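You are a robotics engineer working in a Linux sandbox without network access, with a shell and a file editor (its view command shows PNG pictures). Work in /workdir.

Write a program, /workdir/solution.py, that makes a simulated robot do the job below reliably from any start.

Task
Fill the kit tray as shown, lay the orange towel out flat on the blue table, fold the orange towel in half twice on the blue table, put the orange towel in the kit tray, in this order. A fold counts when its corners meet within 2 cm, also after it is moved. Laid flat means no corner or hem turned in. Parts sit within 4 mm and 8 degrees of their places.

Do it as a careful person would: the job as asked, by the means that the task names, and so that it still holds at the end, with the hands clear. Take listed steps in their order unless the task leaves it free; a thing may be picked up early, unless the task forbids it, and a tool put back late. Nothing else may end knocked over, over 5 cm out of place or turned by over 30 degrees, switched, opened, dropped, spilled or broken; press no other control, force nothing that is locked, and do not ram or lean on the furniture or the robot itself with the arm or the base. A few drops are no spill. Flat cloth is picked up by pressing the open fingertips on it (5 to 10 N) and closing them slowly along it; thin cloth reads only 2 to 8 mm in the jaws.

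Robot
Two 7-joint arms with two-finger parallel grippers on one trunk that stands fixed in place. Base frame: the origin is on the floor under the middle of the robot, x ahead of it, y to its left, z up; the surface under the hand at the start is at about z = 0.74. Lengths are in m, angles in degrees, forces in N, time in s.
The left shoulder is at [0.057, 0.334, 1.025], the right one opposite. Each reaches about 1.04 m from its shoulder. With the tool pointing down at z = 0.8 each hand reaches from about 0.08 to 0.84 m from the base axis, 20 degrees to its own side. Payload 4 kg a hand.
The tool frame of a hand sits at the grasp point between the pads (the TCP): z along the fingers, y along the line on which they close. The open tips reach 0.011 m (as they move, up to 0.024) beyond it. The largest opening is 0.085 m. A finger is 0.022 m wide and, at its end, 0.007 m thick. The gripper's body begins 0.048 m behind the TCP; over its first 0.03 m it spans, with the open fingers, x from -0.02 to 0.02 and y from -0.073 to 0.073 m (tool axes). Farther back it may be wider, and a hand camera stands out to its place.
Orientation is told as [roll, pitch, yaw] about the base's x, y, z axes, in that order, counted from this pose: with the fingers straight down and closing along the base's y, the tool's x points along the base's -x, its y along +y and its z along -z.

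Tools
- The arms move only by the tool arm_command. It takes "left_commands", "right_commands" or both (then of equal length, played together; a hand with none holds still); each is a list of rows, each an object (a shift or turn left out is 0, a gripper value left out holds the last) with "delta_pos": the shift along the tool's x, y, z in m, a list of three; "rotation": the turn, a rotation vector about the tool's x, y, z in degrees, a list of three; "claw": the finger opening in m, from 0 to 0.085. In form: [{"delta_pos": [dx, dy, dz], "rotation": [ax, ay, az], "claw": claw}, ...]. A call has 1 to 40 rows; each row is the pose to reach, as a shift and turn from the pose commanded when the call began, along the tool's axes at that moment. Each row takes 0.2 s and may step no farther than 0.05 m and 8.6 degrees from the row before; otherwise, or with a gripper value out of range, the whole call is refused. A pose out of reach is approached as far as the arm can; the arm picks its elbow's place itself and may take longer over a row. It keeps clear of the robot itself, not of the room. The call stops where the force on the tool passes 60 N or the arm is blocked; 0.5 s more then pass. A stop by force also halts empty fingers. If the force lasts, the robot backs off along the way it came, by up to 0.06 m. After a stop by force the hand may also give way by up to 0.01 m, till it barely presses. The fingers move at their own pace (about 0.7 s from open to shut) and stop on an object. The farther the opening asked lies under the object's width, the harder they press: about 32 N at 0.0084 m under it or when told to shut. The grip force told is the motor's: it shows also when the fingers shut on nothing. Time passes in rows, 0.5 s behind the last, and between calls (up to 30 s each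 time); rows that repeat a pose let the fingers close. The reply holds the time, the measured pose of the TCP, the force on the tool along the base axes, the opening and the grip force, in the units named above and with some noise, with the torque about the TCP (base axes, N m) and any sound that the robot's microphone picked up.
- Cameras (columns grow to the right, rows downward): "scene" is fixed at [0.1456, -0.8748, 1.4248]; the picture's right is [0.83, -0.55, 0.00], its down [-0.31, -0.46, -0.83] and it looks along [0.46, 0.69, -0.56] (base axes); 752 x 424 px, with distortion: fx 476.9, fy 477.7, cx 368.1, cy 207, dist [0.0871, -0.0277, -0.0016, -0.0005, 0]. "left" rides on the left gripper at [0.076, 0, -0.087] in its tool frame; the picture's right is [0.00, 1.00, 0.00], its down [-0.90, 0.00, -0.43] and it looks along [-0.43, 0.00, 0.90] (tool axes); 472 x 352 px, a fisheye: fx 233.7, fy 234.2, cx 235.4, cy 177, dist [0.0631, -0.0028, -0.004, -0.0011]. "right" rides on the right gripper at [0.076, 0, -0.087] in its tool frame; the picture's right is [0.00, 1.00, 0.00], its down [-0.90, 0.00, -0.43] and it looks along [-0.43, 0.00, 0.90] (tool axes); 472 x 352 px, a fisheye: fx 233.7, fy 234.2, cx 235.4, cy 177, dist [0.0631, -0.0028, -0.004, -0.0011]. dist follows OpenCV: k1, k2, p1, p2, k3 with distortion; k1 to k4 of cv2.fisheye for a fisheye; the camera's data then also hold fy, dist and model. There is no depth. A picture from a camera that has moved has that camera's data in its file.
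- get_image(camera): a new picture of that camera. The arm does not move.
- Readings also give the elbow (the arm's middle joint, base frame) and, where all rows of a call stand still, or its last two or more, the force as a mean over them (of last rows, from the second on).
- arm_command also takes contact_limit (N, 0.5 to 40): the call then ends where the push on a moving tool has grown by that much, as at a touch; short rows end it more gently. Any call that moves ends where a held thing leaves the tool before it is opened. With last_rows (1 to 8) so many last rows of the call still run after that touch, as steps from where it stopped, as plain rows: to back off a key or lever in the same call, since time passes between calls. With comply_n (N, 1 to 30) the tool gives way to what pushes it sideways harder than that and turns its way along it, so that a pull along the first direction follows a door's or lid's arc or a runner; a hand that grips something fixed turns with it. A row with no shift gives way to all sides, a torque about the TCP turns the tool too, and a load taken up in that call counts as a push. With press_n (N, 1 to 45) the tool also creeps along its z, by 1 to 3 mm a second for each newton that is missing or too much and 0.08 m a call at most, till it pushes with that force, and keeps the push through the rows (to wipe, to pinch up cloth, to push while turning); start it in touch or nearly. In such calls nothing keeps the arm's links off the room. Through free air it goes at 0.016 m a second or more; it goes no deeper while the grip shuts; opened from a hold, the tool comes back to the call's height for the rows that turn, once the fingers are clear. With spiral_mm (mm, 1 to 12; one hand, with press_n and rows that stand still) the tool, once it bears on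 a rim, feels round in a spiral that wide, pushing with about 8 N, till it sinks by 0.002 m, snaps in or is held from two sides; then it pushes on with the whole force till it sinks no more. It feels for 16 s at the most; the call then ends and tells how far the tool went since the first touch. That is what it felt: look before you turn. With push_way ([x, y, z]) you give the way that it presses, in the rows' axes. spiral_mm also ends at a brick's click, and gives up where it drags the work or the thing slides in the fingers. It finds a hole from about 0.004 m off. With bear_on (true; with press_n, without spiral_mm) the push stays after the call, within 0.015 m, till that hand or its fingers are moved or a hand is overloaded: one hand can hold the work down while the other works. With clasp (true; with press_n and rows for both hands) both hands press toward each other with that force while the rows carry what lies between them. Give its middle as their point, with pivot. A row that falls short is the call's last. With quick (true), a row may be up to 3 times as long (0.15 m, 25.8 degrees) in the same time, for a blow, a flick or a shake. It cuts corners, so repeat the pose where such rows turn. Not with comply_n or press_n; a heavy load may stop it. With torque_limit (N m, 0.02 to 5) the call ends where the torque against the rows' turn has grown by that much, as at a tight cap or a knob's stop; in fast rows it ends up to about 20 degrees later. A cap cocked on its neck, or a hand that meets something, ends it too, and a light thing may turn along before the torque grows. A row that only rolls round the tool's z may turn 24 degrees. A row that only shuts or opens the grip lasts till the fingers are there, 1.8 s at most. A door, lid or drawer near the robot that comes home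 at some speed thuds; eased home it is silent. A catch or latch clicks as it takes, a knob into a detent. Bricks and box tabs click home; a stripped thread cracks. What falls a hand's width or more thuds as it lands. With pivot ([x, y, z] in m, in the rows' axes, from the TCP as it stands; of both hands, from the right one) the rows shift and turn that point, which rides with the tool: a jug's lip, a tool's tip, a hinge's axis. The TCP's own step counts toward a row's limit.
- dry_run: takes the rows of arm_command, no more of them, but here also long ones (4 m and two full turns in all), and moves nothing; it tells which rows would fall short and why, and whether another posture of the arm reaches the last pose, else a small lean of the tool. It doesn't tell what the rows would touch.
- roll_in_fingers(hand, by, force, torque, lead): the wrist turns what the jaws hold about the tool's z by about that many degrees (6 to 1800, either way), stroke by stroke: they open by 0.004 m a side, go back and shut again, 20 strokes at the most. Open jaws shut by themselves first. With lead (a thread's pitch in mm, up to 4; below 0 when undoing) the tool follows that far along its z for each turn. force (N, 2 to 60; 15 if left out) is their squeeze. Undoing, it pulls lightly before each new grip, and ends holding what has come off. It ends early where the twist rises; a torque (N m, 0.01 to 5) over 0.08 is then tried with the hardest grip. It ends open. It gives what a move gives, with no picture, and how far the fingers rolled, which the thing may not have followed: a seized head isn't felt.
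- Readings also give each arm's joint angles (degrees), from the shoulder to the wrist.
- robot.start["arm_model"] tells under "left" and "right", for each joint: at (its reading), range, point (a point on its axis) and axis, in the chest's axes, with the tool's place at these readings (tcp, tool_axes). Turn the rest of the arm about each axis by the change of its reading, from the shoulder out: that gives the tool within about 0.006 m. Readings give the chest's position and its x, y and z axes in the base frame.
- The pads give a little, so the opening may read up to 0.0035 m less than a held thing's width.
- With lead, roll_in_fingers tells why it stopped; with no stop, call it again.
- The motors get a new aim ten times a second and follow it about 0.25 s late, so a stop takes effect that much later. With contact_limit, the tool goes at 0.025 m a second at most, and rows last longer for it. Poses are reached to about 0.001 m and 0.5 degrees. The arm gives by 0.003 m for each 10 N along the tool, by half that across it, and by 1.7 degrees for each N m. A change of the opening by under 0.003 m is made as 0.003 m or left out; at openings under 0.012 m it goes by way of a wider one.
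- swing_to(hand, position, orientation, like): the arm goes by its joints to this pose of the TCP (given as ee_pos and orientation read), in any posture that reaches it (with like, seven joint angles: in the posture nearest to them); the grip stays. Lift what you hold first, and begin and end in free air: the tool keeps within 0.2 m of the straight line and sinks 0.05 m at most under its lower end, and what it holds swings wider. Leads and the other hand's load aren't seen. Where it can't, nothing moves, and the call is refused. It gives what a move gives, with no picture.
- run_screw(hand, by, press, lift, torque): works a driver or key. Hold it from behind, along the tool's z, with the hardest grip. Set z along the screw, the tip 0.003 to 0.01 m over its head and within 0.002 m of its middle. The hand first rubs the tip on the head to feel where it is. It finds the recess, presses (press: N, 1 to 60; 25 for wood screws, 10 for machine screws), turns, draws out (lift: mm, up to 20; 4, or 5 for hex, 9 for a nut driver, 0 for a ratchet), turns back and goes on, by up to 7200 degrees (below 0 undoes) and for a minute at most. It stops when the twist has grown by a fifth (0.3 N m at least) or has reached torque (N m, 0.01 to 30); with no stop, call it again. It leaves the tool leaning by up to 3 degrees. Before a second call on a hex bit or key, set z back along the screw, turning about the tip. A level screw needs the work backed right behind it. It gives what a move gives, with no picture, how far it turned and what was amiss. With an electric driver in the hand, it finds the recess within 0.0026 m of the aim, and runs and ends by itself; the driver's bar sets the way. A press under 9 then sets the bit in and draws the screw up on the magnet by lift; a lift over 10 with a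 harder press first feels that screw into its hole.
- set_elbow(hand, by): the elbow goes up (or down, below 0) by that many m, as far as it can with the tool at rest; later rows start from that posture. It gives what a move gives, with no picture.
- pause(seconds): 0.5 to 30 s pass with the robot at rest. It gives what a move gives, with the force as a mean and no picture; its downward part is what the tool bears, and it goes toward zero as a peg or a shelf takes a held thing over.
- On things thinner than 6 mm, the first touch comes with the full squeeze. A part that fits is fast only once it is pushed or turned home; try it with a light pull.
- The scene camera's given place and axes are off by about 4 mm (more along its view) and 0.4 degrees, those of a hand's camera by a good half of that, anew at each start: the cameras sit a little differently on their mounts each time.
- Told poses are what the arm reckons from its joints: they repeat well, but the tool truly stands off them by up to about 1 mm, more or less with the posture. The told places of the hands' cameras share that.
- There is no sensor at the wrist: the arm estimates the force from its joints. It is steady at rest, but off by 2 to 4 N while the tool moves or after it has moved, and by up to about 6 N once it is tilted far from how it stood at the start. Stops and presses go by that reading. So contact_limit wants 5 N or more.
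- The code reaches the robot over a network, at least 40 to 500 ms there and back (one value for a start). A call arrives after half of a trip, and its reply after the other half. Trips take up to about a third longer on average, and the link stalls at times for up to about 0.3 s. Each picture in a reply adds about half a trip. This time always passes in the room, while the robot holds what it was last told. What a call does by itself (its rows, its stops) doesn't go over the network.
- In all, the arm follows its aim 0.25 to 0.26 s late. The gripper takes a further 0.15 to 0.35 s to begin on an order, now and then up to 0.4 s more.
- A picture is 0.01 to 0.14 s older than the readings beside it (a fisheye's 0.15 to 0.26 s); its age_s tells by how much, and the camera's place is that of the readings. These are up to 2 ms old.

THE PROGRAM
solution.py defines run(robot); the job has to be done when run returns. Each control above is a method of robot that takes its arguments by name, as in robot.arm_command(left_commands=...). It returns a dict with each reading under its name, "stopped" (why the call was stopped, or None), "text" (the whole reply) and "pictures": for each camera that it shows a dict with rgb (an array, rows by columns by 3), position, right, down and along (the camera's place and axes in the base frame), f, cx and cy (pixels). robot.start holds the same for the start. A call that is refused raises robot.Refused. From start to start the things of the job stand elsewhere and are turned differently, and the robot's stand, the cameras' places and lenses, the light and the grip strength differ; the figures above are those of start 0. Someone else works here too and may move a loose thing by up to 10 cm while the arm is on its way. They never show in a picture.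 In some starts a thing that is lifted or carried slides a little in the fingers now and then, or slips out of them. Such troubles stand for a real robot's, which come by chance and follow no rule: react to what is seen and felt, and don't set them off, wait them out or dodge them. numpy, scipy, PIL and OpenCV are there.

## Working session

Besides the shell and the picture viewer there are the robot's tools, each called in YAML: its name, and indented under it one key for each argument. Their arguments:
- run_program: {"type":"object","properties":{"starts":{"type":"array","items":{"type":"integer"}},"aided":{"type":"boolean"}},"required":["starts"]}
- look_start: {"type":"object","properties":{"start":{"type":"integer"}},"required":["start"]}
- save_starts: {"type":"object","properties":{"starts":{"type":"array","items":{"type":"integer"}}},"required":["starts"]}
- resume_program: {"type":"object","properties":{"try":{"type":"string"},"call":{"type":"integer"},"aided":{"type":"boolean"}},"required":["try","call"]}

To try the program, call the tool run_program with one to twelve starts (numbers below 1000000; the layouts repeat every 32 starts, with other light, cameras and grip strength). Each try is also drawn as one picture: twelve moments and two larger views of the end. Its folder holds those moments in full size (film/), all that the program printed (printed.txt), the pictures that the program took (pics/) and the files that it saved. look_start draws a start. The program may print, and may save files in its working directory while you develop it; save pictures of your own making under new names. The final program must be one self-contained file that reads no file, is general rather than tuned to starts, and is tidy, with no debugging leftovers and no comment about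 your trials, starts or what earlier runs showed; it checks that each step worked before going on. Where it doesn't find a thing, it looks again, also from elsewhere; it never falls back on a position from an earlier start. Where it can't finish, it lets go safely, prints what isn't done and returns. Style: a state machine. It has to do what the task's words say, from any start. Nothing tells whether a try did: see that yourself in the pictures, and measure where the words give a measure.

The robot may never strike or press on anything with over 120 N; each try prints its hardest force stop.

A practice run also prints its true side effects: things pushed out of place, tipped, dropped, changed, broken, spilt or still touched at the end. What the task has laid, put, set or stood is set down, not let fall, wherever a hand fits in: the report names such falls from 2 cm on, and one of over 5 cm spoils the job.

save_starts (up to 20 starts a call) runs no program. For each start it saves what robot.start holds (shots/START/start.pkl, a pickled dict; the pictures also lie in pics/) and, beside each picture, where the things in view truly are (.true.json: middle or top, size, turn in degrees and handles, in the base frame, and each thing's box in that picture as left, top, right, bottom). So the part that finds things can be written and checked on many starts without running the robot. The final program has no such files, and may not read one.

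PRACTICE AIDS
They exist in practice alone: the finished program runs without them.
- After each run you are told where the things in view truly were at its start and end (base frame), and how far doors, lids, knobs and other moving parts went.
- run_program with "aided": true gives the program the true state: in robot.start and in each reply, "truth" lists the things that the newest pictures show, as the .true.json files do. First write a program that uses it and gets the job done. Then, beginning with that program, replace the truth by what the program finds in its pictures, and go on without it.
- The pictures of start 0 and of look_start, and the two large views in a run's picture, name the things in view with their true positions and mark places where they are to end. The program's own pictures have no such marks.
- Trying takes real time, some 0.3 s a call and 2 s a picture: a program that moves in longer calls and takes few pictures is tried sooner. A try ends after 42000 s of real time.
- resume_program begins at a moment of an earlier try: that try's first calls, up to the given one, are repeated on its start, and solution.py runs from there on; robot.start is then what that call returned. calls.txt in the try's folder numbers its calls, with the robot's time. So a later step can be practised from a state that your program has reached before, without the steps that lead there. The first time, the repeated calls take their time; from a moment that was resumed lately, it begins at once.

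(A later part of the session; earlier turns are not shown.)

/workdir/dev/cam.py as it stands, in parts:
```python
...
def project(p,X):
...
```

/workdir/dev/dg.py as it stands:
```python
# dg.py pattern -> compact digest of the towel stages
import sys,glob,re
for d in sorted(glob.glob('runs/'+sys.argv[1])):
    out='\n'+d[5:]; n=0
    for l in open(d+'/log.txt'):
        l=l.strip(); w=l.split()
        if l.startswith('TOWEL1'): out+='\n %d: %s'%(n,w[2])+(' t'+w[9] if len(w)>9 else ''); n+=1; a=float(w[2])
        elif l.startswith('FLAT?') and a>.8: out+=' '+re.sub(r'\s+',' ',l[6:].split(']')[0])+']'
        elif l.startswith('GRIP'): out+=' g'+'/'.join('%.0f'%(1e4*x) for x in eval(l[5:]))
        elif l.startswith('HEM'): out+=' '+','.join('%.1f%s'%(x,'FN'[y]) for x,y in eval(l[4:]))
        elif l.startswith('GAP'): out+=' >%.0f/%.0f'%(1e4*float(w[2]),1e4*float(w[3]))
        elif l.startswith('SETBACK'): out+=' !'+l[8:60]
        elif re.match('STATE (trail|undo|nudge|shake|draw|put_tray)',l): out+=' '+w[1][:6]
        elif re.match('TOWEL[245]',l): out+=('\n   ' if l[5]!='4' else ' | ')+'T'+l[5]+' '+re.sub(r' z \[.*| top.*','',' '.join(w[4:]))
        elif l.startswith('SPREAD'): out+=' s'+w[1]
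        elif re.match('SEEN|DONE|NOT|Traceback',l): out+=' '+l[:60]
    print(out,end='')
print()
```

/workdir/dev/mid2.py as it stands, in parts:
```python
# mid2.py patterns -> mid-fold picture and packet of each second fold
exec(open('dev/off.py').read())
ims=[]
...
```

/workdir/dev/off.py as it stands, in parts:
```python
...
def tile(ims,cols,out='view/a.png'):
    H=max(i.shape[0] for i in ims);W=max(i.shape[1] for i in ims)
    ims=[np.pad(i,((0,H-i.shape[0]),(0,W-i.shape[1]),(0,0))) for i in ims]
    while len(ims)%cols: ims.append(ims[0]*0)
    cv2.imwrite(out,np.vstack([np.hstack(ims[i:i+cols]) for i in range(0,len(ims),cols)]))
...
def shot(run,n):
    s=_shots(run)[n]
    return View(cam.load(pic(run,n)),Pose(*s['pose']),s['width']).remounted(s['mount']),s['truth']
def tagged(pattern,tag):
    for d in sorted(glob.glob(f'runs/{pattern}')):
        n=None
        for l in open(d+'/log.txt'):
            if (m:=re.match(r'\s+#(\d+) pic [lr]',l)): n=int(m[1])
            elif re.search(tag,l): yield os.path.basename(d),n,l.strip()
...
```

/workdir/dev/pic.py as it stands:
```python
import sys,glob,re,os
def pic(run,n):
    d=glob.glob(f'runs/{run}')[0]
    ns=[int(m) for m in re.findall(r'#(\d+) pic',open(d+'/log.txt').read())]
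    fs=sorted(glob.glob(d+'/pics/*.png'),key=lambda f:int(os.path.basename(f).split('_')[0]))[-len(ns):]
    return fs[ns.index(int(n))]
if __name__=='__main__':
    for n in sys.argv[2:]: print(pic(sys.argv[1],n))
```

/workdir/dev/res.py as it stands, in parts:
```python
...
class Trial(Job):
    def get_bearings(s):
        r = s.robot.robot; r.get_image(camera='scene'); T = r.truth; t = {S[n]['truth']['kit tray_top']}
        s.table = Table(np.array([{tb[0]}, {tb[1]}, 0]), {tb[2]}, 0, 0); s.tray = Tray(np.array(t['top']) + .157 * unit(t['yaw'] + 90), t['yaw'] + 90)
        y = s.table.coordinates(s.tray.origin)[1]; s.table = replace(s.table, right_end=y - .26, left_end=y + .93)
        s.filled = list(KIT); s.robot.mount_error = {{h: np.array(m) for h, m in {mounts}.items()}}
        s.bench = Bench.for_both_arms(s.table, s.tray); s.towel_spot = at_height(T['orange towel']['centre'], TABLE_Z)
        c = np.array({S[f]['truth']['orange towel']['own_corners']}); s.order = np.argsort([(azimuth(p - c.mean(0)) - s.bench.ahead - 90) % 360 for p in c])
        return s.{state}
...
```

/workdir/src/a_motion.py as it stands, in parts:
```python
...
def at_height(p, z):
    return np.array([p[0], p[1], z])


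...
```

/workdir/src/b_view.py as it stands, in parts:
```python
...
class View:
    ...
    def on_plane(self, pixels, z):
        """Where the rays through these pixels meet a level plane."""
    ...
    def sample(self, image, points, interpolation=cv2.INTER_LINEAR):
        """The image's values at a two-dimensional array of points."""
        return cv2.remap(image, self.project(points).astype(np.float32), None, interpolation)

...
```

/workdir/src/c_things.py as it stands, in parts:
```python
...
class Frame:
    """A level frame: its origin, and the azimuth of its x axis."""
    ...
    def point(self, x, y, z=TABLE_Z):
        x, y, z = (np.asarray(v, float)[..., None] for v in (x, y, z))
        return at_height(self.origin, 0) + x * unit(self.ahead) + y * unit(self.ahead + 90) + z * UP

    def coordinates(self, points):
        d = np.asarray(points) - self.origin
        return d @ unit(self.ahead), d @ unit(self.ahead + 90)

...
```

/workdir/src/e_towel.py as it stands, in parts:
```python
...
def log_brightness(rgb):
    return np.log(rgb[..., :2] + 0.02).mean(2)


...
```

run_program:
  starts: [170,171,172,173,174,175,176,177,178,179,180,181]
  aided: true

```text
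start 170: the program ran to its end; ended at 917 s after 413 calls; force stops 0; side effects: none; picture: runs/077_start170/film.png
truly, at the start (base frame, m): gloss bottle middle [0.575, 0.289, 0.798], turned 34.0 degrees; rain repellent bottle middle [0.742, 0.259, 0.783], turned -32.0 degrees; scent vial middle [0.631, 0.483, 0.773], turned -137.0 degrees; wax pot middle [0.436, 0.161, 0.764], turned -6.0 degrees; applicator block middle [0.596, 0.36, 0.766], turned -67.0 degrees; orange towel middle [0.673, 0.144, 0.76], its own corners [[0.721, 0.217, 0.744], [0.757, 0.077, 0.747], [0.675, 0.015, 0.743], [0.569, 0.265, 0.743]], 34% lying open; blue table top [0.744, -0.06, 0.74], turned -90.0 degrees; kit tray top [0.545, -0.395, 0.744], turned -90.0 degrees
truly, at the end (base frame, m): gloss bottle middle [0.703, -0.298, 0.806], turned -11.0 degrees; rain repellent bottle middle [0.703, -0.346, 0.791], turned -26.0 degrees; scent vial middle [0.702, -0.388, 0.781], turned 51.0 degrees; wax pot middle [0.702, -0.439, 0.772], turned -115.0 degrees; applicator block middle [0.703, -0.494, 0.774], turned 90.0 degrees; orange towel middle [0.549, -0.386, 0.757], its own corners [[0.631, -0.452, 0.765], [0.622, -0.451, 0.747], [0.632, -0.46, 0.747], [0.633, -0.464, 0.751]], 26% lying open; blue table top [0.744, -0.06, 0.74], turned -90.0 degrees; kit tray top [0.545, -0.395, 0.744], turned -90.0 degrees; wheel nut middle [0.49, -1.0, 0.755], turned -90.0 degrees; folded t-shirt middle [0.615, 0.928, 0.769], turned -89.0 degrees; folded t-shirt middle [0.611, 0.918, 0.749], turned -91.0 degrees; wheel nut middle [0.585, -0.99, 0.755], turned -90.0 degrees
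Setback in nudge_part: no hand gets at the wax pot
Setback in nudge_part: no hand gets at the wax pot
Setback in nudge_part: no hand gets at the wax pot
Setback in nudge_part: no hand gets at the wax pot
Done: the tray is filled, and the towel lies folded in it.

start 171: the program ran to its end; ended at 698 s after 322 calls; force stops 0; side effects: none; picture: runs/077_start171/film.png
truly, at the start (base frame, m): gloss bottle middle [0.476, 0.16, 0.798], turned -176.0 degrees; rain repellent bottle middle [0.718, 0.434, 0.783], turned -135.0 degrees; scent vial middle [0.625, 0.462, 0.773], turned -76.0 degrees; wax pot middle [0.52, 0.34, 0.764], turned -53.0 degrees; applicator block middle [0.517, 0.249, 0.766], turned -134.0 degrees; orange towel middle [0.679, 0.124, 0.76], its own corners [[0.727, 0.196, 0.744], [0.765, 0.055, 0.744], [0.653, -0.015, 0.752], [0.59, 0.248, 0.743]], 36% lying open; blue table top [0.794, -0.06, 0.74], turned -90.0 degrees; kit tray top [0.595, -0.395, 0.744], turned -90.0 degrees; kit tray middle [0.63, -0.395, 0.756], turned -90.0 degrees
truly, at the end (base frame, m): gloss bottle middle [0.753, -0.297, 0.806], turned 139.0 degrees; rain repellent bottle middle [0.753, -0.345, 0.791], turned -157.0 degrees; scent vial middle [0.753, -0.386, 0.781], turned -81.0 degrees; wax pot middle [0.753, -0.439, 0.772], turned -68.0 degrees; applicator block middle [0.753, -0.495, 0.774], turned 90.0 degrees; orange towel middle [0.588, -0.386, 0.756], its own corners [[0.673, -0.445, 0.768], [0.672, -0.449, 0.747], [0.675, -0.458, 0.749], [0.674, -0.457, 0.756]], 26% lying open; blue table top [0.794, -0.06, 0.74], turned -90.0 degrees; kit tray top [0.596, -0.395, 0.744], turned -90.0 degrees; wheel nut middle [0.54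, -1.0, 0.755], turned -90.0 degrees; folded t-shirt middle [0.665, 0.928, 0.769], turned -89.0 degrees; folded t-shirt middle [0.661, 0.918, 0.749], turned -91.0 degrees; wheel nut middle [0.635, -0.99, 0.755], turned -90.0 degrees
Done: the tray is filled, and the towel lies folded in it.

start 172: the program ran to its end; ended at 803 s after 329 calls; force stops 0; side effects: none; picture: runs/077_start172/film.png
truly, at the start (base frame, m): gloss bottle middle [0.583, 0.283, 0.798], turned 81.0 degrees; rain repellent bottle middle [0.732, 0.223, 0.783], turned 79.0 degrees; scent vial middle [0.554, 0.095, 0.773], turned -8.0 degrees; wax pot middle [0.506, 0.17, 0.764], turned 90.0 degrees; applicator block middle [0.761, 0.289, 0.766], turned 90.0 degrees; orange towel middle [0.767, 0.047, 0.76], its own corners [[0.814, 0.124, 0.744], [0.853, -0.023, 0.745], [0.767, -0.088, 0.758], [0.677, 0.193, 0.743]], 35% lying open; blue table top [0.844, -0.11, 0.74], turned -90.0 degrees; kit tray top [0.645, -0.445, 0.744], turned -90.0 degrees; folded t-shirt middle [0.715, 0.878, 0.769], turned -89.0 degrees; folded t-shirt middle [0.711, 0.868, 0.749], turned -91.0 degrees
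truly, at the end (base frame, m): gloss bottle middle [0.802, -0.349, 0.806], turned 35.0 degrees; rain repellent bottle middle [0.803, -0.396, 0.791], turned 58.0 degrees; scent vial middle [0.802, -0.436, 0.781], turned -9.0 degrees; wax pot middle [0.802, -0.488, 0.772], turned -15.0 degrees; applicator block middle [0.803, -0.546, 0.774], turned 90.0 degrees; orange towel middle [0.636, -0.425, 0.756], its own corners [[0.711, -0.497, 0.767], [0.707, -0.497, 0.747], [0.713, -0.508, 0.747], [0.712, -0.509, 0.753]], 27% lying open; blue table top [0.844, -0.11, 0.74], turned -90.0 degrees; kit tray top [0.645, -0.445, 0.744], turned -90.0 degrees; folded t-shirt middle [0.715, 0.878, 0.769], turned -89.0 degrees
Done: the tray is filled, and the towel lies folded in it.

start 173: the program ran to its end; ended at 1451 s after 591 calls; force stops 0; side effects: none; picture: runs/077_start173/film.png
truly, at the start (base frame, m): gloss bottle middle [0.512, 0.421, 0.798], turned -148.0 degrees; rain repellent bottle middle [0.579, 0.377, 0.783], turned -33.0 degrees; scent vial middle [0.576, 0.486, 0.773], turned -163.0 degrees; wax pot middle [0.519, 0.204, 0.764], turned 9.0 degrees; applicator block middle [0.66, 0.535, 0.766], turned 7.0 degrees; orange towel middle [0.747, 0.222, 0.761], its own corners [[0.808, 0.299, 0.745], [0.834, 0.156, 0.743], [0.751, 0.086, 0.758], [0.658, 0.363, 0.743]], 35% lying open; blue table top [0.844, -0.01, 0.74], turned -90.0 degrees; kit tray top [0.645, -0.345, 0.744], turned -90.0 degrees
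truly, at the end (base frame, m): gloss bottle middle [0.803, -0.248, 0.806], turned 148.0 degrees; rain repellent bottle middle [0.803, -0.295, 0.791], turned -36.0 degrees; scent vial middle [0.803, -0.336, 0.781], turned -178.0 degrees; wax pot middle [0.803, -0.39, 0.772], turned 10.0 degrees; applicator block middle [0.803, -0.445, 0.774], turned -89.0 degrees; orange towel middle [0.64, -0.334, 0.756], its own corners [[0.721, -0.41, 0.757], [0.717, -0.414, 0.752], [0.718, -0.409, 0.747], [0.723, -0.4, 0.768]], 26% lying open; blue table top [0.844, -0.01, 0.74], turned -90.0 degrees; kit tray top [0.646, -0.345, 0.744], turned -90.0 degrees; wheel nut middle [0.59, -0.95, 0.755], turned -90.0 degrees
Setback in stow_towel: the towel has slipped out
Setback in pick_towel_up: the fingers missed a layer of the towel
Done: the tray is filled, and the towel lies folded in it.

start 174: the program ran to its end; ended at 871 s after 340 calls; force stops 0; side effects: none; picture: runs/077_start174/film.png
truly, at the start (base frame, m): gloss bottle middle [0.485, -0.045, 0.798], turned -96.0 degrees; rain repellent bottle middle [0.72, 0.401, 0.783], turned 45.0 degrees; scent vial middle [0.511, 0.31, 0.773], turned 19.0 degrees; wax pot middle [0.674, 0.282, 0.764], turned 23.0 degrees; applicator block middle [0.603, 0.214, 0.766], turned -167.0 degrees; orange towel middle [0.634, 0.036, 0.76], its own corners [[0.698, 0.1, 0.745], [0.712, -0.045, 0.744], [0.601, -0.1, 0.757], [0.564, 0.162, 0.743]], 35% lying open; blue table top [0.744, -0.11, 0.74], turned -90.0 degrees; kit tray top [0.545, -0.445, 0.744], turned -90.0 degrees
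truly, at the end (base frame, m): gloss bottle middle [0.702, -0.349, 0.806], turned -125.0 degrees; rain repellent bottle middle [0.702, -0.397, 0.791], turned -116.0 degrees; scent vial middle [0.702, -0.437, 0.781], turned 51.0 degrees; wax pot middle [0.701, -0.49, 0.772], turned -111.0 degrees; applicator block middle [0.702, -0.546, 0.774], turned 90.0 degrees; orange towel middle [0.545, -0.438, 0.756], its own corners [[0.626, -0.504, 0.767], [0.625, -0.509, 0.747], [0.626, -0.517, 0.749], [0.627, -0.518, 0.755]], 25% lying open; blue table top [0.744, -0.11, 0.74], turned -90.0 degrees; kit tray top [0.545, -0.445, 0.744], turned -90.0 degrees; folded t-shirt middle [0.615, 0.878, 0.769], turned -89.0 degrees; folded t-shirt middle [0.611, 0.868, 0.749], turned -91.0 degrees; wheel nut middle [0.49, -1.05, 0.755], turned -90.0 degrees; wheel nut middle [0.585, -1.04, 0.755], turned -90.0 degrees
Setback in nudge_part: no hand gets at the wax pot
Done: the tray is filled, and the towel lies folded in it.

start 175: the program ran to its end; ended at 775 s after 361 calls; force stops 0; side effects: none; picture: runs/077_start175/film.png
truly, at the start (base frame, m): gloss bottle middle [0.513, 0.045, 0.798], turned 87.0 degrees; rain repellent bottle middle [0.501, 0.458, 0.783], turned -32.0 degrees; scent vial middle [0.589, 0.422, 0.773], turned -170.0 degrees; wax pot middle [0.491, 0.214, 0.764], turned 89.0 degrees; applicator block middle [0.698, 0.484, 0.766], turned -35.0 degrees; orange towel middle [0.671, 0.072, 0.76], its own corners [[0.719, 0.143, 0.744], [0.756, 0.001, 0.744], [0.656, -0.064, 0.743], [0.579, 0.229, 0.743]], 36% lying open; blue table top [0.794, -0.06, 0.74], turned -90.0 degrees; kit tray top [0.595, -0.395, 0.744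], turned -90.0 degrees; kit tray middle [0.63, -0.395, 0.756], turned -90.0 degrees
truly, at the end (base frame, m): gloss bottle middle [0.753, -0.299, 0.806], turned 38.0 degrees; rain repellent bottle middle [0.752, -0.346, 0.791], turned -46.0 degrees; scent vial middle [0.752, -0.388, 0.781], turned -178.0 degrees; wax pot middle [0.753, -0.44, 0.772], turned -16.0 degrees; applicator block middle [0.752, -0.496, 0.774], turned 90.0 degrees; orange towel middle [0.595, -0.393, 0.756], its own corners [[0.681, -0.454, 0.768], [0.679, -0.459, 0.747], [0.679, -0.466, 0.749], [0.68, -0.469, 0.754]], 26% lying open; blue table top [0.794, -0.06, 0.74], turned -90.0 degrees; kit tray top [0.595, -0.396, 0.744], turned -90.0 degrees; wheel nut middle [0.54, -1.0, 0.755], turned -90.0 degrees; folded t-shirt middle [0.665, 0.928, 0.769], turned -89.0 degrees; folded t-shirt middle [0.661, 0.918, 0.749], turned -91.0 degrees; wheel nut middle [0.635, -0.99, 0.755], turned -90.0 degrees
Setback in pick_part: the applicator block has moved
Done: the tray is filled, and the towel lies folded in it.

start 176: the program ran to its end; ended at 883 s after 371 calls; force stops 0; side effects: none; picture: runs/077_start176/film.png
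truly, at the start (base frame, m): gloss bottle middle [0.517, 0.497, 0.798], turned -119.0 degrees; rain repellent bottle middle [0.601, 0.395, 0.783], turned -161.0 degrees; scent vial middle [0.721, 0.452, 0.773], turned -92.0 degrees; wax pot middle [0.7, 0.385, 0.764], turned -12.0 degrees; applicator block middle [0.495, 0.307, 0.766], turned 150.0 degrees; orange towel middle [0.719, 0.194, 0.76], its own corners [[0.757, 0.282, 0.744], [0.819, 0.148, 0.746], [0.757, 0.075, 0.743], [0.593, 0.315, 0.743]], 35% lying open; blue table top [0.794, -0.01, 0.74], turned -90.0 degrees; kit tray top [0.595, -0.345, 0.744], turned -90.0 degrees
truly, at the end (base frame, m): gloss bottle middle [0.762, -0.349, 0.806], turned -176.0 degrees; rain repellent bottle middle [0.765, -0.397, 0.791], turned -123.0 degrees; scent vial middle [0.766, -0.438, 0.781], turned 96.0 degrees; wax pot middle [0.768, -0.489, 0.772], turned -137.0 degrees; applicator block middle [0.769, -0.545, 0.774], turned 92.0 degrees; orange towel middle [0.607, -0.437, 0.758], its own corners [[0.687, -0.511, 0.764], [0.67, -0.504, 0.747], [0.685, -0.518, 0.747], [0.686, -0.523, 0.75]], 25% lying open; blue table top [0.794, -0.01, 0.74], turned -90.0 degrees; kit tray top [0.609, -0.452, 0.744], turned -88.0 degrees; wheel nut middle [0.54, -0.95, 0.755], turned -90.0 degrees; wheel nut middle [0.635, -0.94, 0.755], turned -90.0 degrees; folded t-shirt middle [0.665, 0.978, 0.769], turned -89.0 degrees; folded t-shirt middle [0.661, 0.968, 0.749], turned -91.0 degrees
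Setback in insert_part: the rain repellent bottle does not go into its pocket
Done: the tray is filled, and the towel lies folded in it.

start 177: the program ran to its end; ended at 693 s after 313 calls; force stops 0; side effects: none; picture: runs/077_start177/film.png
truly, at the start (base frame, m): gloss bottle middle [0.651, 0.308, 0.798], turned -83.0 degrees; rain repellent bottle middle [0.529, 0.196, 0.783], turned 178.0 degrees; scent vial middle [0.717, 0.123, 0.773], turned -160.0 degrees; wax pot middle [0.503, 0.105, 0.764], turned -97.0 degrees; applicator block middle [0.739, 0.393, 0.766], turned -135.0 degrees; orange towel middle [0.706, -0.001, 0.76], its own corners [[0.722, 0.058, 0.743], [0.811, -0.032, 0.748], [0.75, -0.125, 0.743], [0.57, 0.11, 0.743]], 35% lying open; blue table top [0.794, -0.16, 0.74], turned -90.0 degrees; kit tray top [0.595, -0.495, 0.744], turned -90.0 degrees
truly, at the end (base frame, m): gloss bottle middle [0.754, -0.396, 0.806], turned -128.0 degrees; rain repellent bottle middle [0.753, -0.443, 0.791], turned -167.0 degrees; scent vial middle [0.754, -0.484, 0.781], turned -130.0 degrees; wax pot middle [0.754, -0.537, 0.772], turned 157.0 degrees; applicator block middle [0.755, -0.593, 0.774], turned 90.0 degrees; orange towel middle [0.602, -0.478, 0.757], its own corners [[0.671, -0.562, 0.766], [0.663, -0.563, 0.747], [0.665, -0.57, 0.75], [0.668, -0.571, 0.758]], 25% lying open; blue table top [0.794, -0.16, 0.74], turned -90.0 degrees; kit tray top [0.597, -0.493, 0.744], turned -90.0 degrees; folded t-shirt middle [0.665, 0.828, 0.769], turned -89.0 degrees; folded t-shirt middle [0.661, 0.818, 0.749], turned -91.0 degrees
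Done: the tray is filled, and the towel lies folded in it.

start 178: the program ran to its end; ended at 689 s after 307 calls; force stops 0; side effects: none; picture: runs/077_start178/film.png
truly, at the start (base frame, m): gloss bottle middle [0.488, 0.161, 0.798], turned 3.0 degrees; rain repellent bottle middle [0.457, 0.005, 0.783], turned 8.0 degrees; scent vial middle [0.707, 0.235, 0.773], turned 18.0 degrees; wax pot middle [0.713, 0.159, 0.764], turned 24.0 degrees; applicator block middle [0.434, 0.297, 0.766], turned 177.0 degrees; orange towel middle [0.607, -0.036, 0.76], its own corners [[0.657, 0.05, 0.745], [0.707, -0.083, 0.745], [0.635, -0.171, 0.758], [0.482, 0.088, 0.743]], 36% lying open; blue table top [0.744, -0.21, 0.74], turned -90.0 degrees; kit tray top [0.545, -0.545, 0.744], turned -90.0 degrees
truly, at the end (base frame, m): gloss bottle middle [0.703, -0.449, 0.806], turned -57.0 degrees; rain repellent bottle middle [0.703, -0.498, 0.791], turned -113.0 degrees; scent vial middle [0.702, -0.539, 0.781], turned -125.0 degrees; wax pot middle [0.702, -0.591, 0.772], turned -96.0 degrees; applicator block middle [0.702, -0.647, 0.774], turned 90.0 degrees; orange towel middle [0.543, -0.533, 0.756], its own corners [[0.623, -0.603, 0.766], [0.621, -0.6, 0.747], [0.623, -0.613, 0.747], [0.627, -0.611, 0.752]], 26% lying open; blue table top [0.744, -0.21, 0.74], turned -90.0 degrees; kit tray top [0.545, -0.546, 0.744], turned -90.0 degrees; folded t-shirt middle [0.615, 0.778, 0.769], turned -89.0 degrees; folded t-shirt middle [0.611, 0.768, 0.749], turned -91.0 degrees
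Done: the tray is filled, and the towel lies folded in it.

start 179: the program ran to its end; ended at 1118 s after 429 calls; force stops 0; side effects: none; picture: runs/077_start179/film.png
truly, at the start (base frame, m): gloss bottle middle [0.495, 0.375, 0.798], turned 127.0 degrees; rain repellent bottle middle [0.503, 0.475, 0.783], turned 171.0 degrees; scent vial middle [0.714, 0.417, 0.773], turned -12.0 degrees; wax pot middle [0.62, 0.416, 0.764], turned -41.0 degrees; applicator block middle [0.485, 0.053, 0.766], turned -54.0 degrees; orange towel middle [0.625, 0.18, 0.76], its own corners [[0.665, 0.256, 0.743], [0.72, 0.123, 0.746], [0.622, 0.044, 0.743], [0.524, 0.33, 0.743]], 36% lying open; blue table top [0.744, -0.01, 0.74], turned -90.0 degrees; kit tray top [0.545, -0.345, 0.744], turned -90.0 degrees
truly, at the end (base frame, m): gloss bottle middle [0.702, -0.247, 0.806], turned 81.0 degrees; rain repellent bottle middle [0.702, -0.293, 0.791], turned 169.0 degrees; scent vial middle [0.702, -0.336, 0.781], turned -173.0 degrees; wax pot middle [0.702, -0.386, 0.772], turned -95.0 degrees; applicator block middle [0.702, -0.442, 0.774], turned 90.0 degrees; orange towel middle [0.538, -0.331, 0.758], its own corners [[0.619, -0.408, 0.753], [0.619, -0.407, 0.747], [0.591, -0.404, 0.747], [0.621, -0.397, 0.769]], 25% lying open; blue table top [0.744, -0.01, 0.74], turned -90.0 degrees; kit tray top [0.545, -0.344, 0.744], turned -90.0 degrees; wheel nut middle [0.49, -0.95, 0.755], turned -90.0 degrees; wheel nut middle [0.585, -0.94, 0.755], turned -90.0 degrees; folded t-shirt middle [0.615, 0.978, 0.769], turned -89.0 degrees; folded t-shirt middle [0.611, 0.968, 0.749], turned -91.0 degrees
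Setback in pick_part: the wax pot has moved
Done: the tray is filled, and the towel lies folded in it.

start 180: the program ran to its end; ended at 899 s after 362 calls; force stops 0; side effects: none; picture: runs/077_start180/film.png
truly, at the start (base frame, m): gloss bottle middle [0.525, 0.296, 0.798], turned 134.0 degrees; rain repellent bottle middle [0.483, 0.167, 0.783], turned -44.0 degrees; scent vial middle [0.743, 0.309, 0.773], turned 57.0 degrees; wax pot middle [0.52, 0.467, 0.764], turned 48.0 degrees; applicator block middle [0.644, 0.341, 0.766], turned 132.0 degrees; orange towel middle [0.712, 0.057, 0.759], its own corners [[0.752, 0.111, 0.743], [0.792, -0.021, 0.744], [0.706, -0.078, 0.754], [0.628, 0.207, 0.743]], 35% lying open; blue table top [0.794, -0.11, 0.74], turned -90.0 degrees; kit tray top [0.595, -0.445, 0.744], turned -90.0 degrees; kit tray middle [0.63, -0.445, 0.756], turned -90.0 degrees
truly, at the end (base frame, m): gloss bottle middle [0.754, -0.347, 0.806], turned 73.0 degrees; rain repellent bottle middle [0.755, -0.396, 0.791], turned -14.0 degrees; scent vial middle [0.754, -0.437, 0.781], turned -85.0 degrees; wax pot middle [0.754, -0.488, 0.772], turned -93.0 degrees; applicator block middle [0.754, -0.545, 0.774], turned -90.0 degrees; orange towel middle [0.59, -0.428, 0.756], its own corners [[0.67, -0.501, 0.765], [0.667, -0.494, 0.747], [0.67, -0.51, 0.747], [0.669, -0.512, 0.752]], 26% lying open; blue table top [0.794, -0.11, 0.74], turned -90.0 degrees; kit tray top [0.597, -0.444, 0.744], turned -90.0 degrees; folded t-shirt middle [0.665, 0.878, 0.769], turned -89.0 degrees; folded t-shirt middle [0.661, 0.868, 0.749], turned -91.0 degrees; wheel nut middle [0.54, -1.05, 0.755], turned -90.0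 degrees
Setback in carry_part: a move ended early (stopped in row 23 (right hand): the held thing left the tool; the commanded pose is now the measured one)
Done: the tray is filled, and the towel lies folded in it.

start 181: the program ran to its end; ended at 839 s after 370 calls; force stops 0; side effects: none; picture: runs/077_start181/film.png
truly, at the start (base frame, m): gloss bottle middle [0.413, 0.459, 0.798], turned -123.0 degrees; rain repellent bottle middle [0.799, 0.456, 0.783], turned -136.0 degrees; scent vial middle [0.615, 0.501, 0.773], turned -89.0 degrees; wax pot middle [0.441, 0.196, 0.764], turned -108.0 degrees; applicator block middle [0.554, 0.516, 0.766], turned 6.0 degrees; orange towel middle [0.649, 0.238, 0.759], its own corners [[0.712, 0.305, 0.745], [0.726, 0.159, 0.743], [0.618, 0.103, 0.757], [0.581, 0.401, 0.743]], 36% lying open; blue table top [0.744, 0.04, 0.74], turned -90.0 degrees; kit tray top [0.545, -0.295, 0.744], turned -90.0 degrees
truly, at the end (base frame, m): gloss bottle middle [0.702, -0.202, 0.806], turned 130.0 degrees; rain repellent bottle middle [0.702, -0.25, 0.791], turned 37.0 degrees; scent vial middle [0.702, -0.29, 0.781], turned -94.0 degrees; wax pot middle [0.701, -0.341, 0.772], turned 132.0 degrees; applicator block middle [0.702, -0.397, 0.774], turned -90.0 degrees; orange towel middle [0.548, -0.286, 0.756], its own corners [[0.622, -0.367, 0.767], [0.617, -0.363, 0.747], [0.621, -0.371, 0.749], [0.618, -0.375, 0.753]], 26% lying open; blue table top [0.744, 0.04, 0.74], turned -90.0 degrees; kit tray top [0.545, -0.297, 0.744], turned -90.0 degrees; wheel nut middle [0.49, -0.9, 0.755], turned -90.0 degrees; wheel nut middle [0.585, -0.89, 0.755], turned -90.0 degrees; folded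 t-shirt middle [0.615, 1.028, 0.769], turned -89.0 degrees; folded t-shirt middle [0.611, 1.018, 0.749], turned -91.0 degrees
Setback in insert_part: the rain repellent bottle does not go into its pocket
Done: the tray is filled, and the towel lies folded in it.
```

```bash
cd /workdir; python3 dev/dg.py "077_*" | cut -c1-190
```

```text
077_start170 !V0 nudge_ !no hand gets at the wax pot nudge_ !no hand gets at the wax pot nudge_ !no hand gets at the wax pot nudge_ !no hand gets at the wax pot
 0: 0.33 t75 6.8N g63/32 g73 >46/24
 1: 0.96 t10 [341 336 338 338] g32/28
   T2 357 173 L (3 -13) R (-1 -5) s2.0 s10.2 g101 | T4 177 171 (1 -13) (4 -14) (5 -9) MAX 15 s14.3 g112
   T5 187 176 (1 -12) (0 -8) (-9 2) MAX 17 s14.0
077_start171 !V0
 0: 0.35 t77 4.7N,9.3F,9.7F g43/28 >43/28
 1: 0.98 t10 [341 336 339 342] g40/31
   T2 359 178 L (3 -14) R (-2 -2) s1.0 s12.0 g109 | T4 178 180 (2 -12) (2 -14) (3 -11) MAX 14 s13.0 g115
   T5 185 183 (-0 -12) (0 -13) (-1 -4) MAX 13 s16.3
077_start172 !V0
 0: 0.34 t74 4.0N,9.8F,10.9F g64/28 g72 >40/24
 1: 0.98 t12 [345 337 340 344] g36/32
   T2 363 177 L (5 -16) R (-1 -5) s1.0 s14.6 g116 | T4 181 177 (3 -12) (3 -15) (5 -11) MAX 15 s15.0 g116
   T5 193 183 (1 -12) (2 -11) (-4 -0) MAX 13 s17.5
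077_start173 !V0
 0: 0.32 t80 5.1N,10.9F g76/28 g76 >40/28
 1: 0.97 t9 [339 338 339 340] g68/28
   T2 356 177 L (-9 -21) R (-3 4) s3.6 s23.3 undo_f g32/64 >28/36
 2: 0.96 t7 [339 333 335 335] g36/80
   T2 358 177 L (5 -14) R (-10 -4) s7.1 s13.0 g88 | T4 177 182 (4 -6) (-9 -17) (1 -13) MAX 19 s18.4 g708 !the towel has slipped out | T4 178 182 (4 -6) (-8 -18) (-4 -11) MAX 20 s7.1 g112
   T5 181 189 (5 4) (-9 -12) (-2 -2) MAX 21 s38.5 shake_ g40 trail_
 3: 0.41 t45 6.3N,7.7N,8.0F g60/36 >32/36
 4: 0.61 t39 5.8N,6.4N,7.3N g68/44 g0 !the fingers missed a layer of the towel
 5: 0.62 t39 5.7N,6.0N,6.7N g40/60 >40/72
 6: 0.46 t37 7.3F,8.8F,9.1F g68/60 g76 >72/60
 7: 0.81 t24 [278 338 259 281] 1.5N,6.4N,7.2F g32/32 >28/28
 8: 0.95 t15 [337 331 339 338] g28/32
   T2 356 174 L (2 -12) R (2 -0) s1.0 s11.0 g132 | T4 176 180 (-1 -10) (-6 -19) (-8 -20) MAX 21 s19.0 g120
   T5 180 182 (-2 -10) (-6 -14) (-5 -9) MAX 15 s15.0
077_start174 !V0 nudge_ !no hand gets at the wax pot
 0: 0.34 t77 5.3N,9.4F,9.8F g48/28 >48/28
 1: 0.97 t11 [341 335 342 340] g45/31
   T2 358 176 L (2 -13) R (-1 0) s1.0 s10.0 g137 | T4 177 175 (2 -14) (1 -15) (1 -14) MAX 15 s15.0 g148
   T5 180 179 (0 -14) (-0 -13) (-1 -5) MAX 14 s17.0
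077_start175 !V0 !the applicator block has moved
 0: 0.35 t75 3.9N,9.8F,9.9F g43/29 >43/23
 1: 0.97 t13 [341 332 341 344] g43/32
   T2 359 176 L (-4 -15) R (-2 2) s1.0 s12.4 g137 | T4 181 180 (-5 -13) (-3 -13) (-1 -14) MAX 14 s14.0 g140
   T5 188 183 (-2 -15) (-3 -12) (-2 -5) MAX 15 s18.0
077_start176 !V0 !the rain repellent bottle does not go into its pocke
 0: 0.34 t76 5.9N,10.3F g44/40 >40/40
 1: 0.97 t9 [343 331 337 342] g40/40
   T2 360 177 L (4 -17) R (-3 -4) s2.2 s13.3 g132 | T4 180 176 (3 -12) (4 -11) (7 -6) MAX 12 s12.4 g112
   T5 192 181 (-1 -12) (-2 -7) (-17 8) MAX 25 s14.0
077_start177 !V0
 0: 0.34 t75 5.3N g71/28 g41 >41/24
 1: 0.98 t11 [343 339 337 344] g43/28
   T2 360 176 L (-1 -14) R (-2 -2) s2.0 s12.0 g99 | T4 178 181 (-2 -10) (-5 -15) (-3 -13) MAX 16 s14.0 g112
   T5 187 183 (-2 -9) (-5 -9) (-8 -2) MAX 10 s12.0
077_start178 !V0
 0: 0.34 t80 4.1N,10.0F g40/29 >40/24
 1: 0.96 t11 [339 332 341 342] g44/33
   T2 360 178 L (5 -16) R (-3 -3) s2.0 s13.0 g117 | T4 177 176 (3 -10) (-1 -14) (2 -12) MAX 14 s16.5 g123
   T5 188 181 (4 -8) (0 -10) (-2 3) MAX 13 s14.9
077_start179 !V0 !the wax pot has moved
 0: 0.35 t75 3.1N,8.7F,9.0F g41/28 >28/28
 1: 0.86 t20 [313 330 300 350] 2.9N,3.7N,4.1N g28/28 >24/28
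 2: 0.91 t19 [324 337 305 349] 2.3N,3.7N,4.6F g28/28 >28/24
 3: 0.92 t13 [323 338 317 348] 4.4F,7.4F,7.6F g28/28 >24/24
 4: 0.95 t13 [339 342 333 326] 1.1N,3.8F,4.6F g28/36 >24/32
 5: 0.98 t10 [339 339 340 342] g28/36
   T2 361 176 L (2 -7) R (3 2) s1.0 s6.0 g97 | T4 179 180 (-5 -18) (-1 -19) (-4 -21) MAX 21 s19.0 g92
   T5 188 181 (-3 -11) (-3 -10) (-30 -4) MAX 31 s13.0
077_start180 !V0 !a move ended early (stopped in row 23 (right hand): 
 0: 0.34 t73 3.0N,8.9F,10.5F g45/28 >39/25
 1: 0.96 t12 [339 331 341 340] g64/28
   T2 357 176 L (2 -17) R (-3 -2) s1.4 s14.0 g84 | T4 181 175 (2 -13) (2 -11) (6 -9) MAX 13 s13.2 g109
   T5 190 181 (-1 -11) (-0 -9) (-3 7) MAX 18 s14.0
077_start181 !V0 !the rain repellent bottle does not go into its pocke
 0: 0.34 t74 3.9N,9.8F,10.0F g38/28 >38/24
 1: 0.97 t13 [341 332 342 342] g59/28
   T2 358 175 L (-1 -14) R (0 0) s0.0 s12.0 g109 | T4 181 177 (0 -14) (-2 -13) (-2 -13) MAX 14 s15.0 g112
   T5 188 183 (-3 -8) (-1 -4) (-5 4) MAX 12 s12.0
```

```bash
cd /workdir; cat > dev/big5.py <<'E'
# big5.py tag runs -> contrast top views of whole packets with true corners
exec(open('dev/off.py').read())
ims=[]; cell=float(os.environ.get('CELL',.0007))
for pat in sys.argv[2:]:
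  for run,n,l in tagged(pat,sys.argv[1]):
    v,T=shot(run,n); t=T['orange towel']; f=Frame(at_height(t['centre'],0),T['kit tray_top']['yaw']+90)
    x,y=np.mgrid[.115:-.115:-cell,.115:-.115:-cell]
    s=log_brightness(v.sample(v.rgb,f.point(x,y,.762))); im=cv2.cvtColor(np.uint8(np.clip(170+700*(s-np.median(s[100:-100,100:-100])),0,255)),cv2.COLOR_GRAY2BGR)
    for q in t['own_corners']:
        u,w=f.coordinates(v.on_plane(v.project(q),.762)); cv2.circle(im,(int((.115-w)/cell),int((.115-u)/cell)),2,(0,0,255) if q[2]>.76 else (0,200,0),-1)
    cv2.putText(im,run[9:],(2,12),0,.45,(255,255,255)); ims.append(im)
tile(ims,min(4,len(ims)))
E
rm -f view/a.png; python3 dev/big5.py '^SPREAD \S+ 5' '077_start17[0691]' 073_start834 '077_start180' '077_start17[48]'
```

```text
(no output)
```

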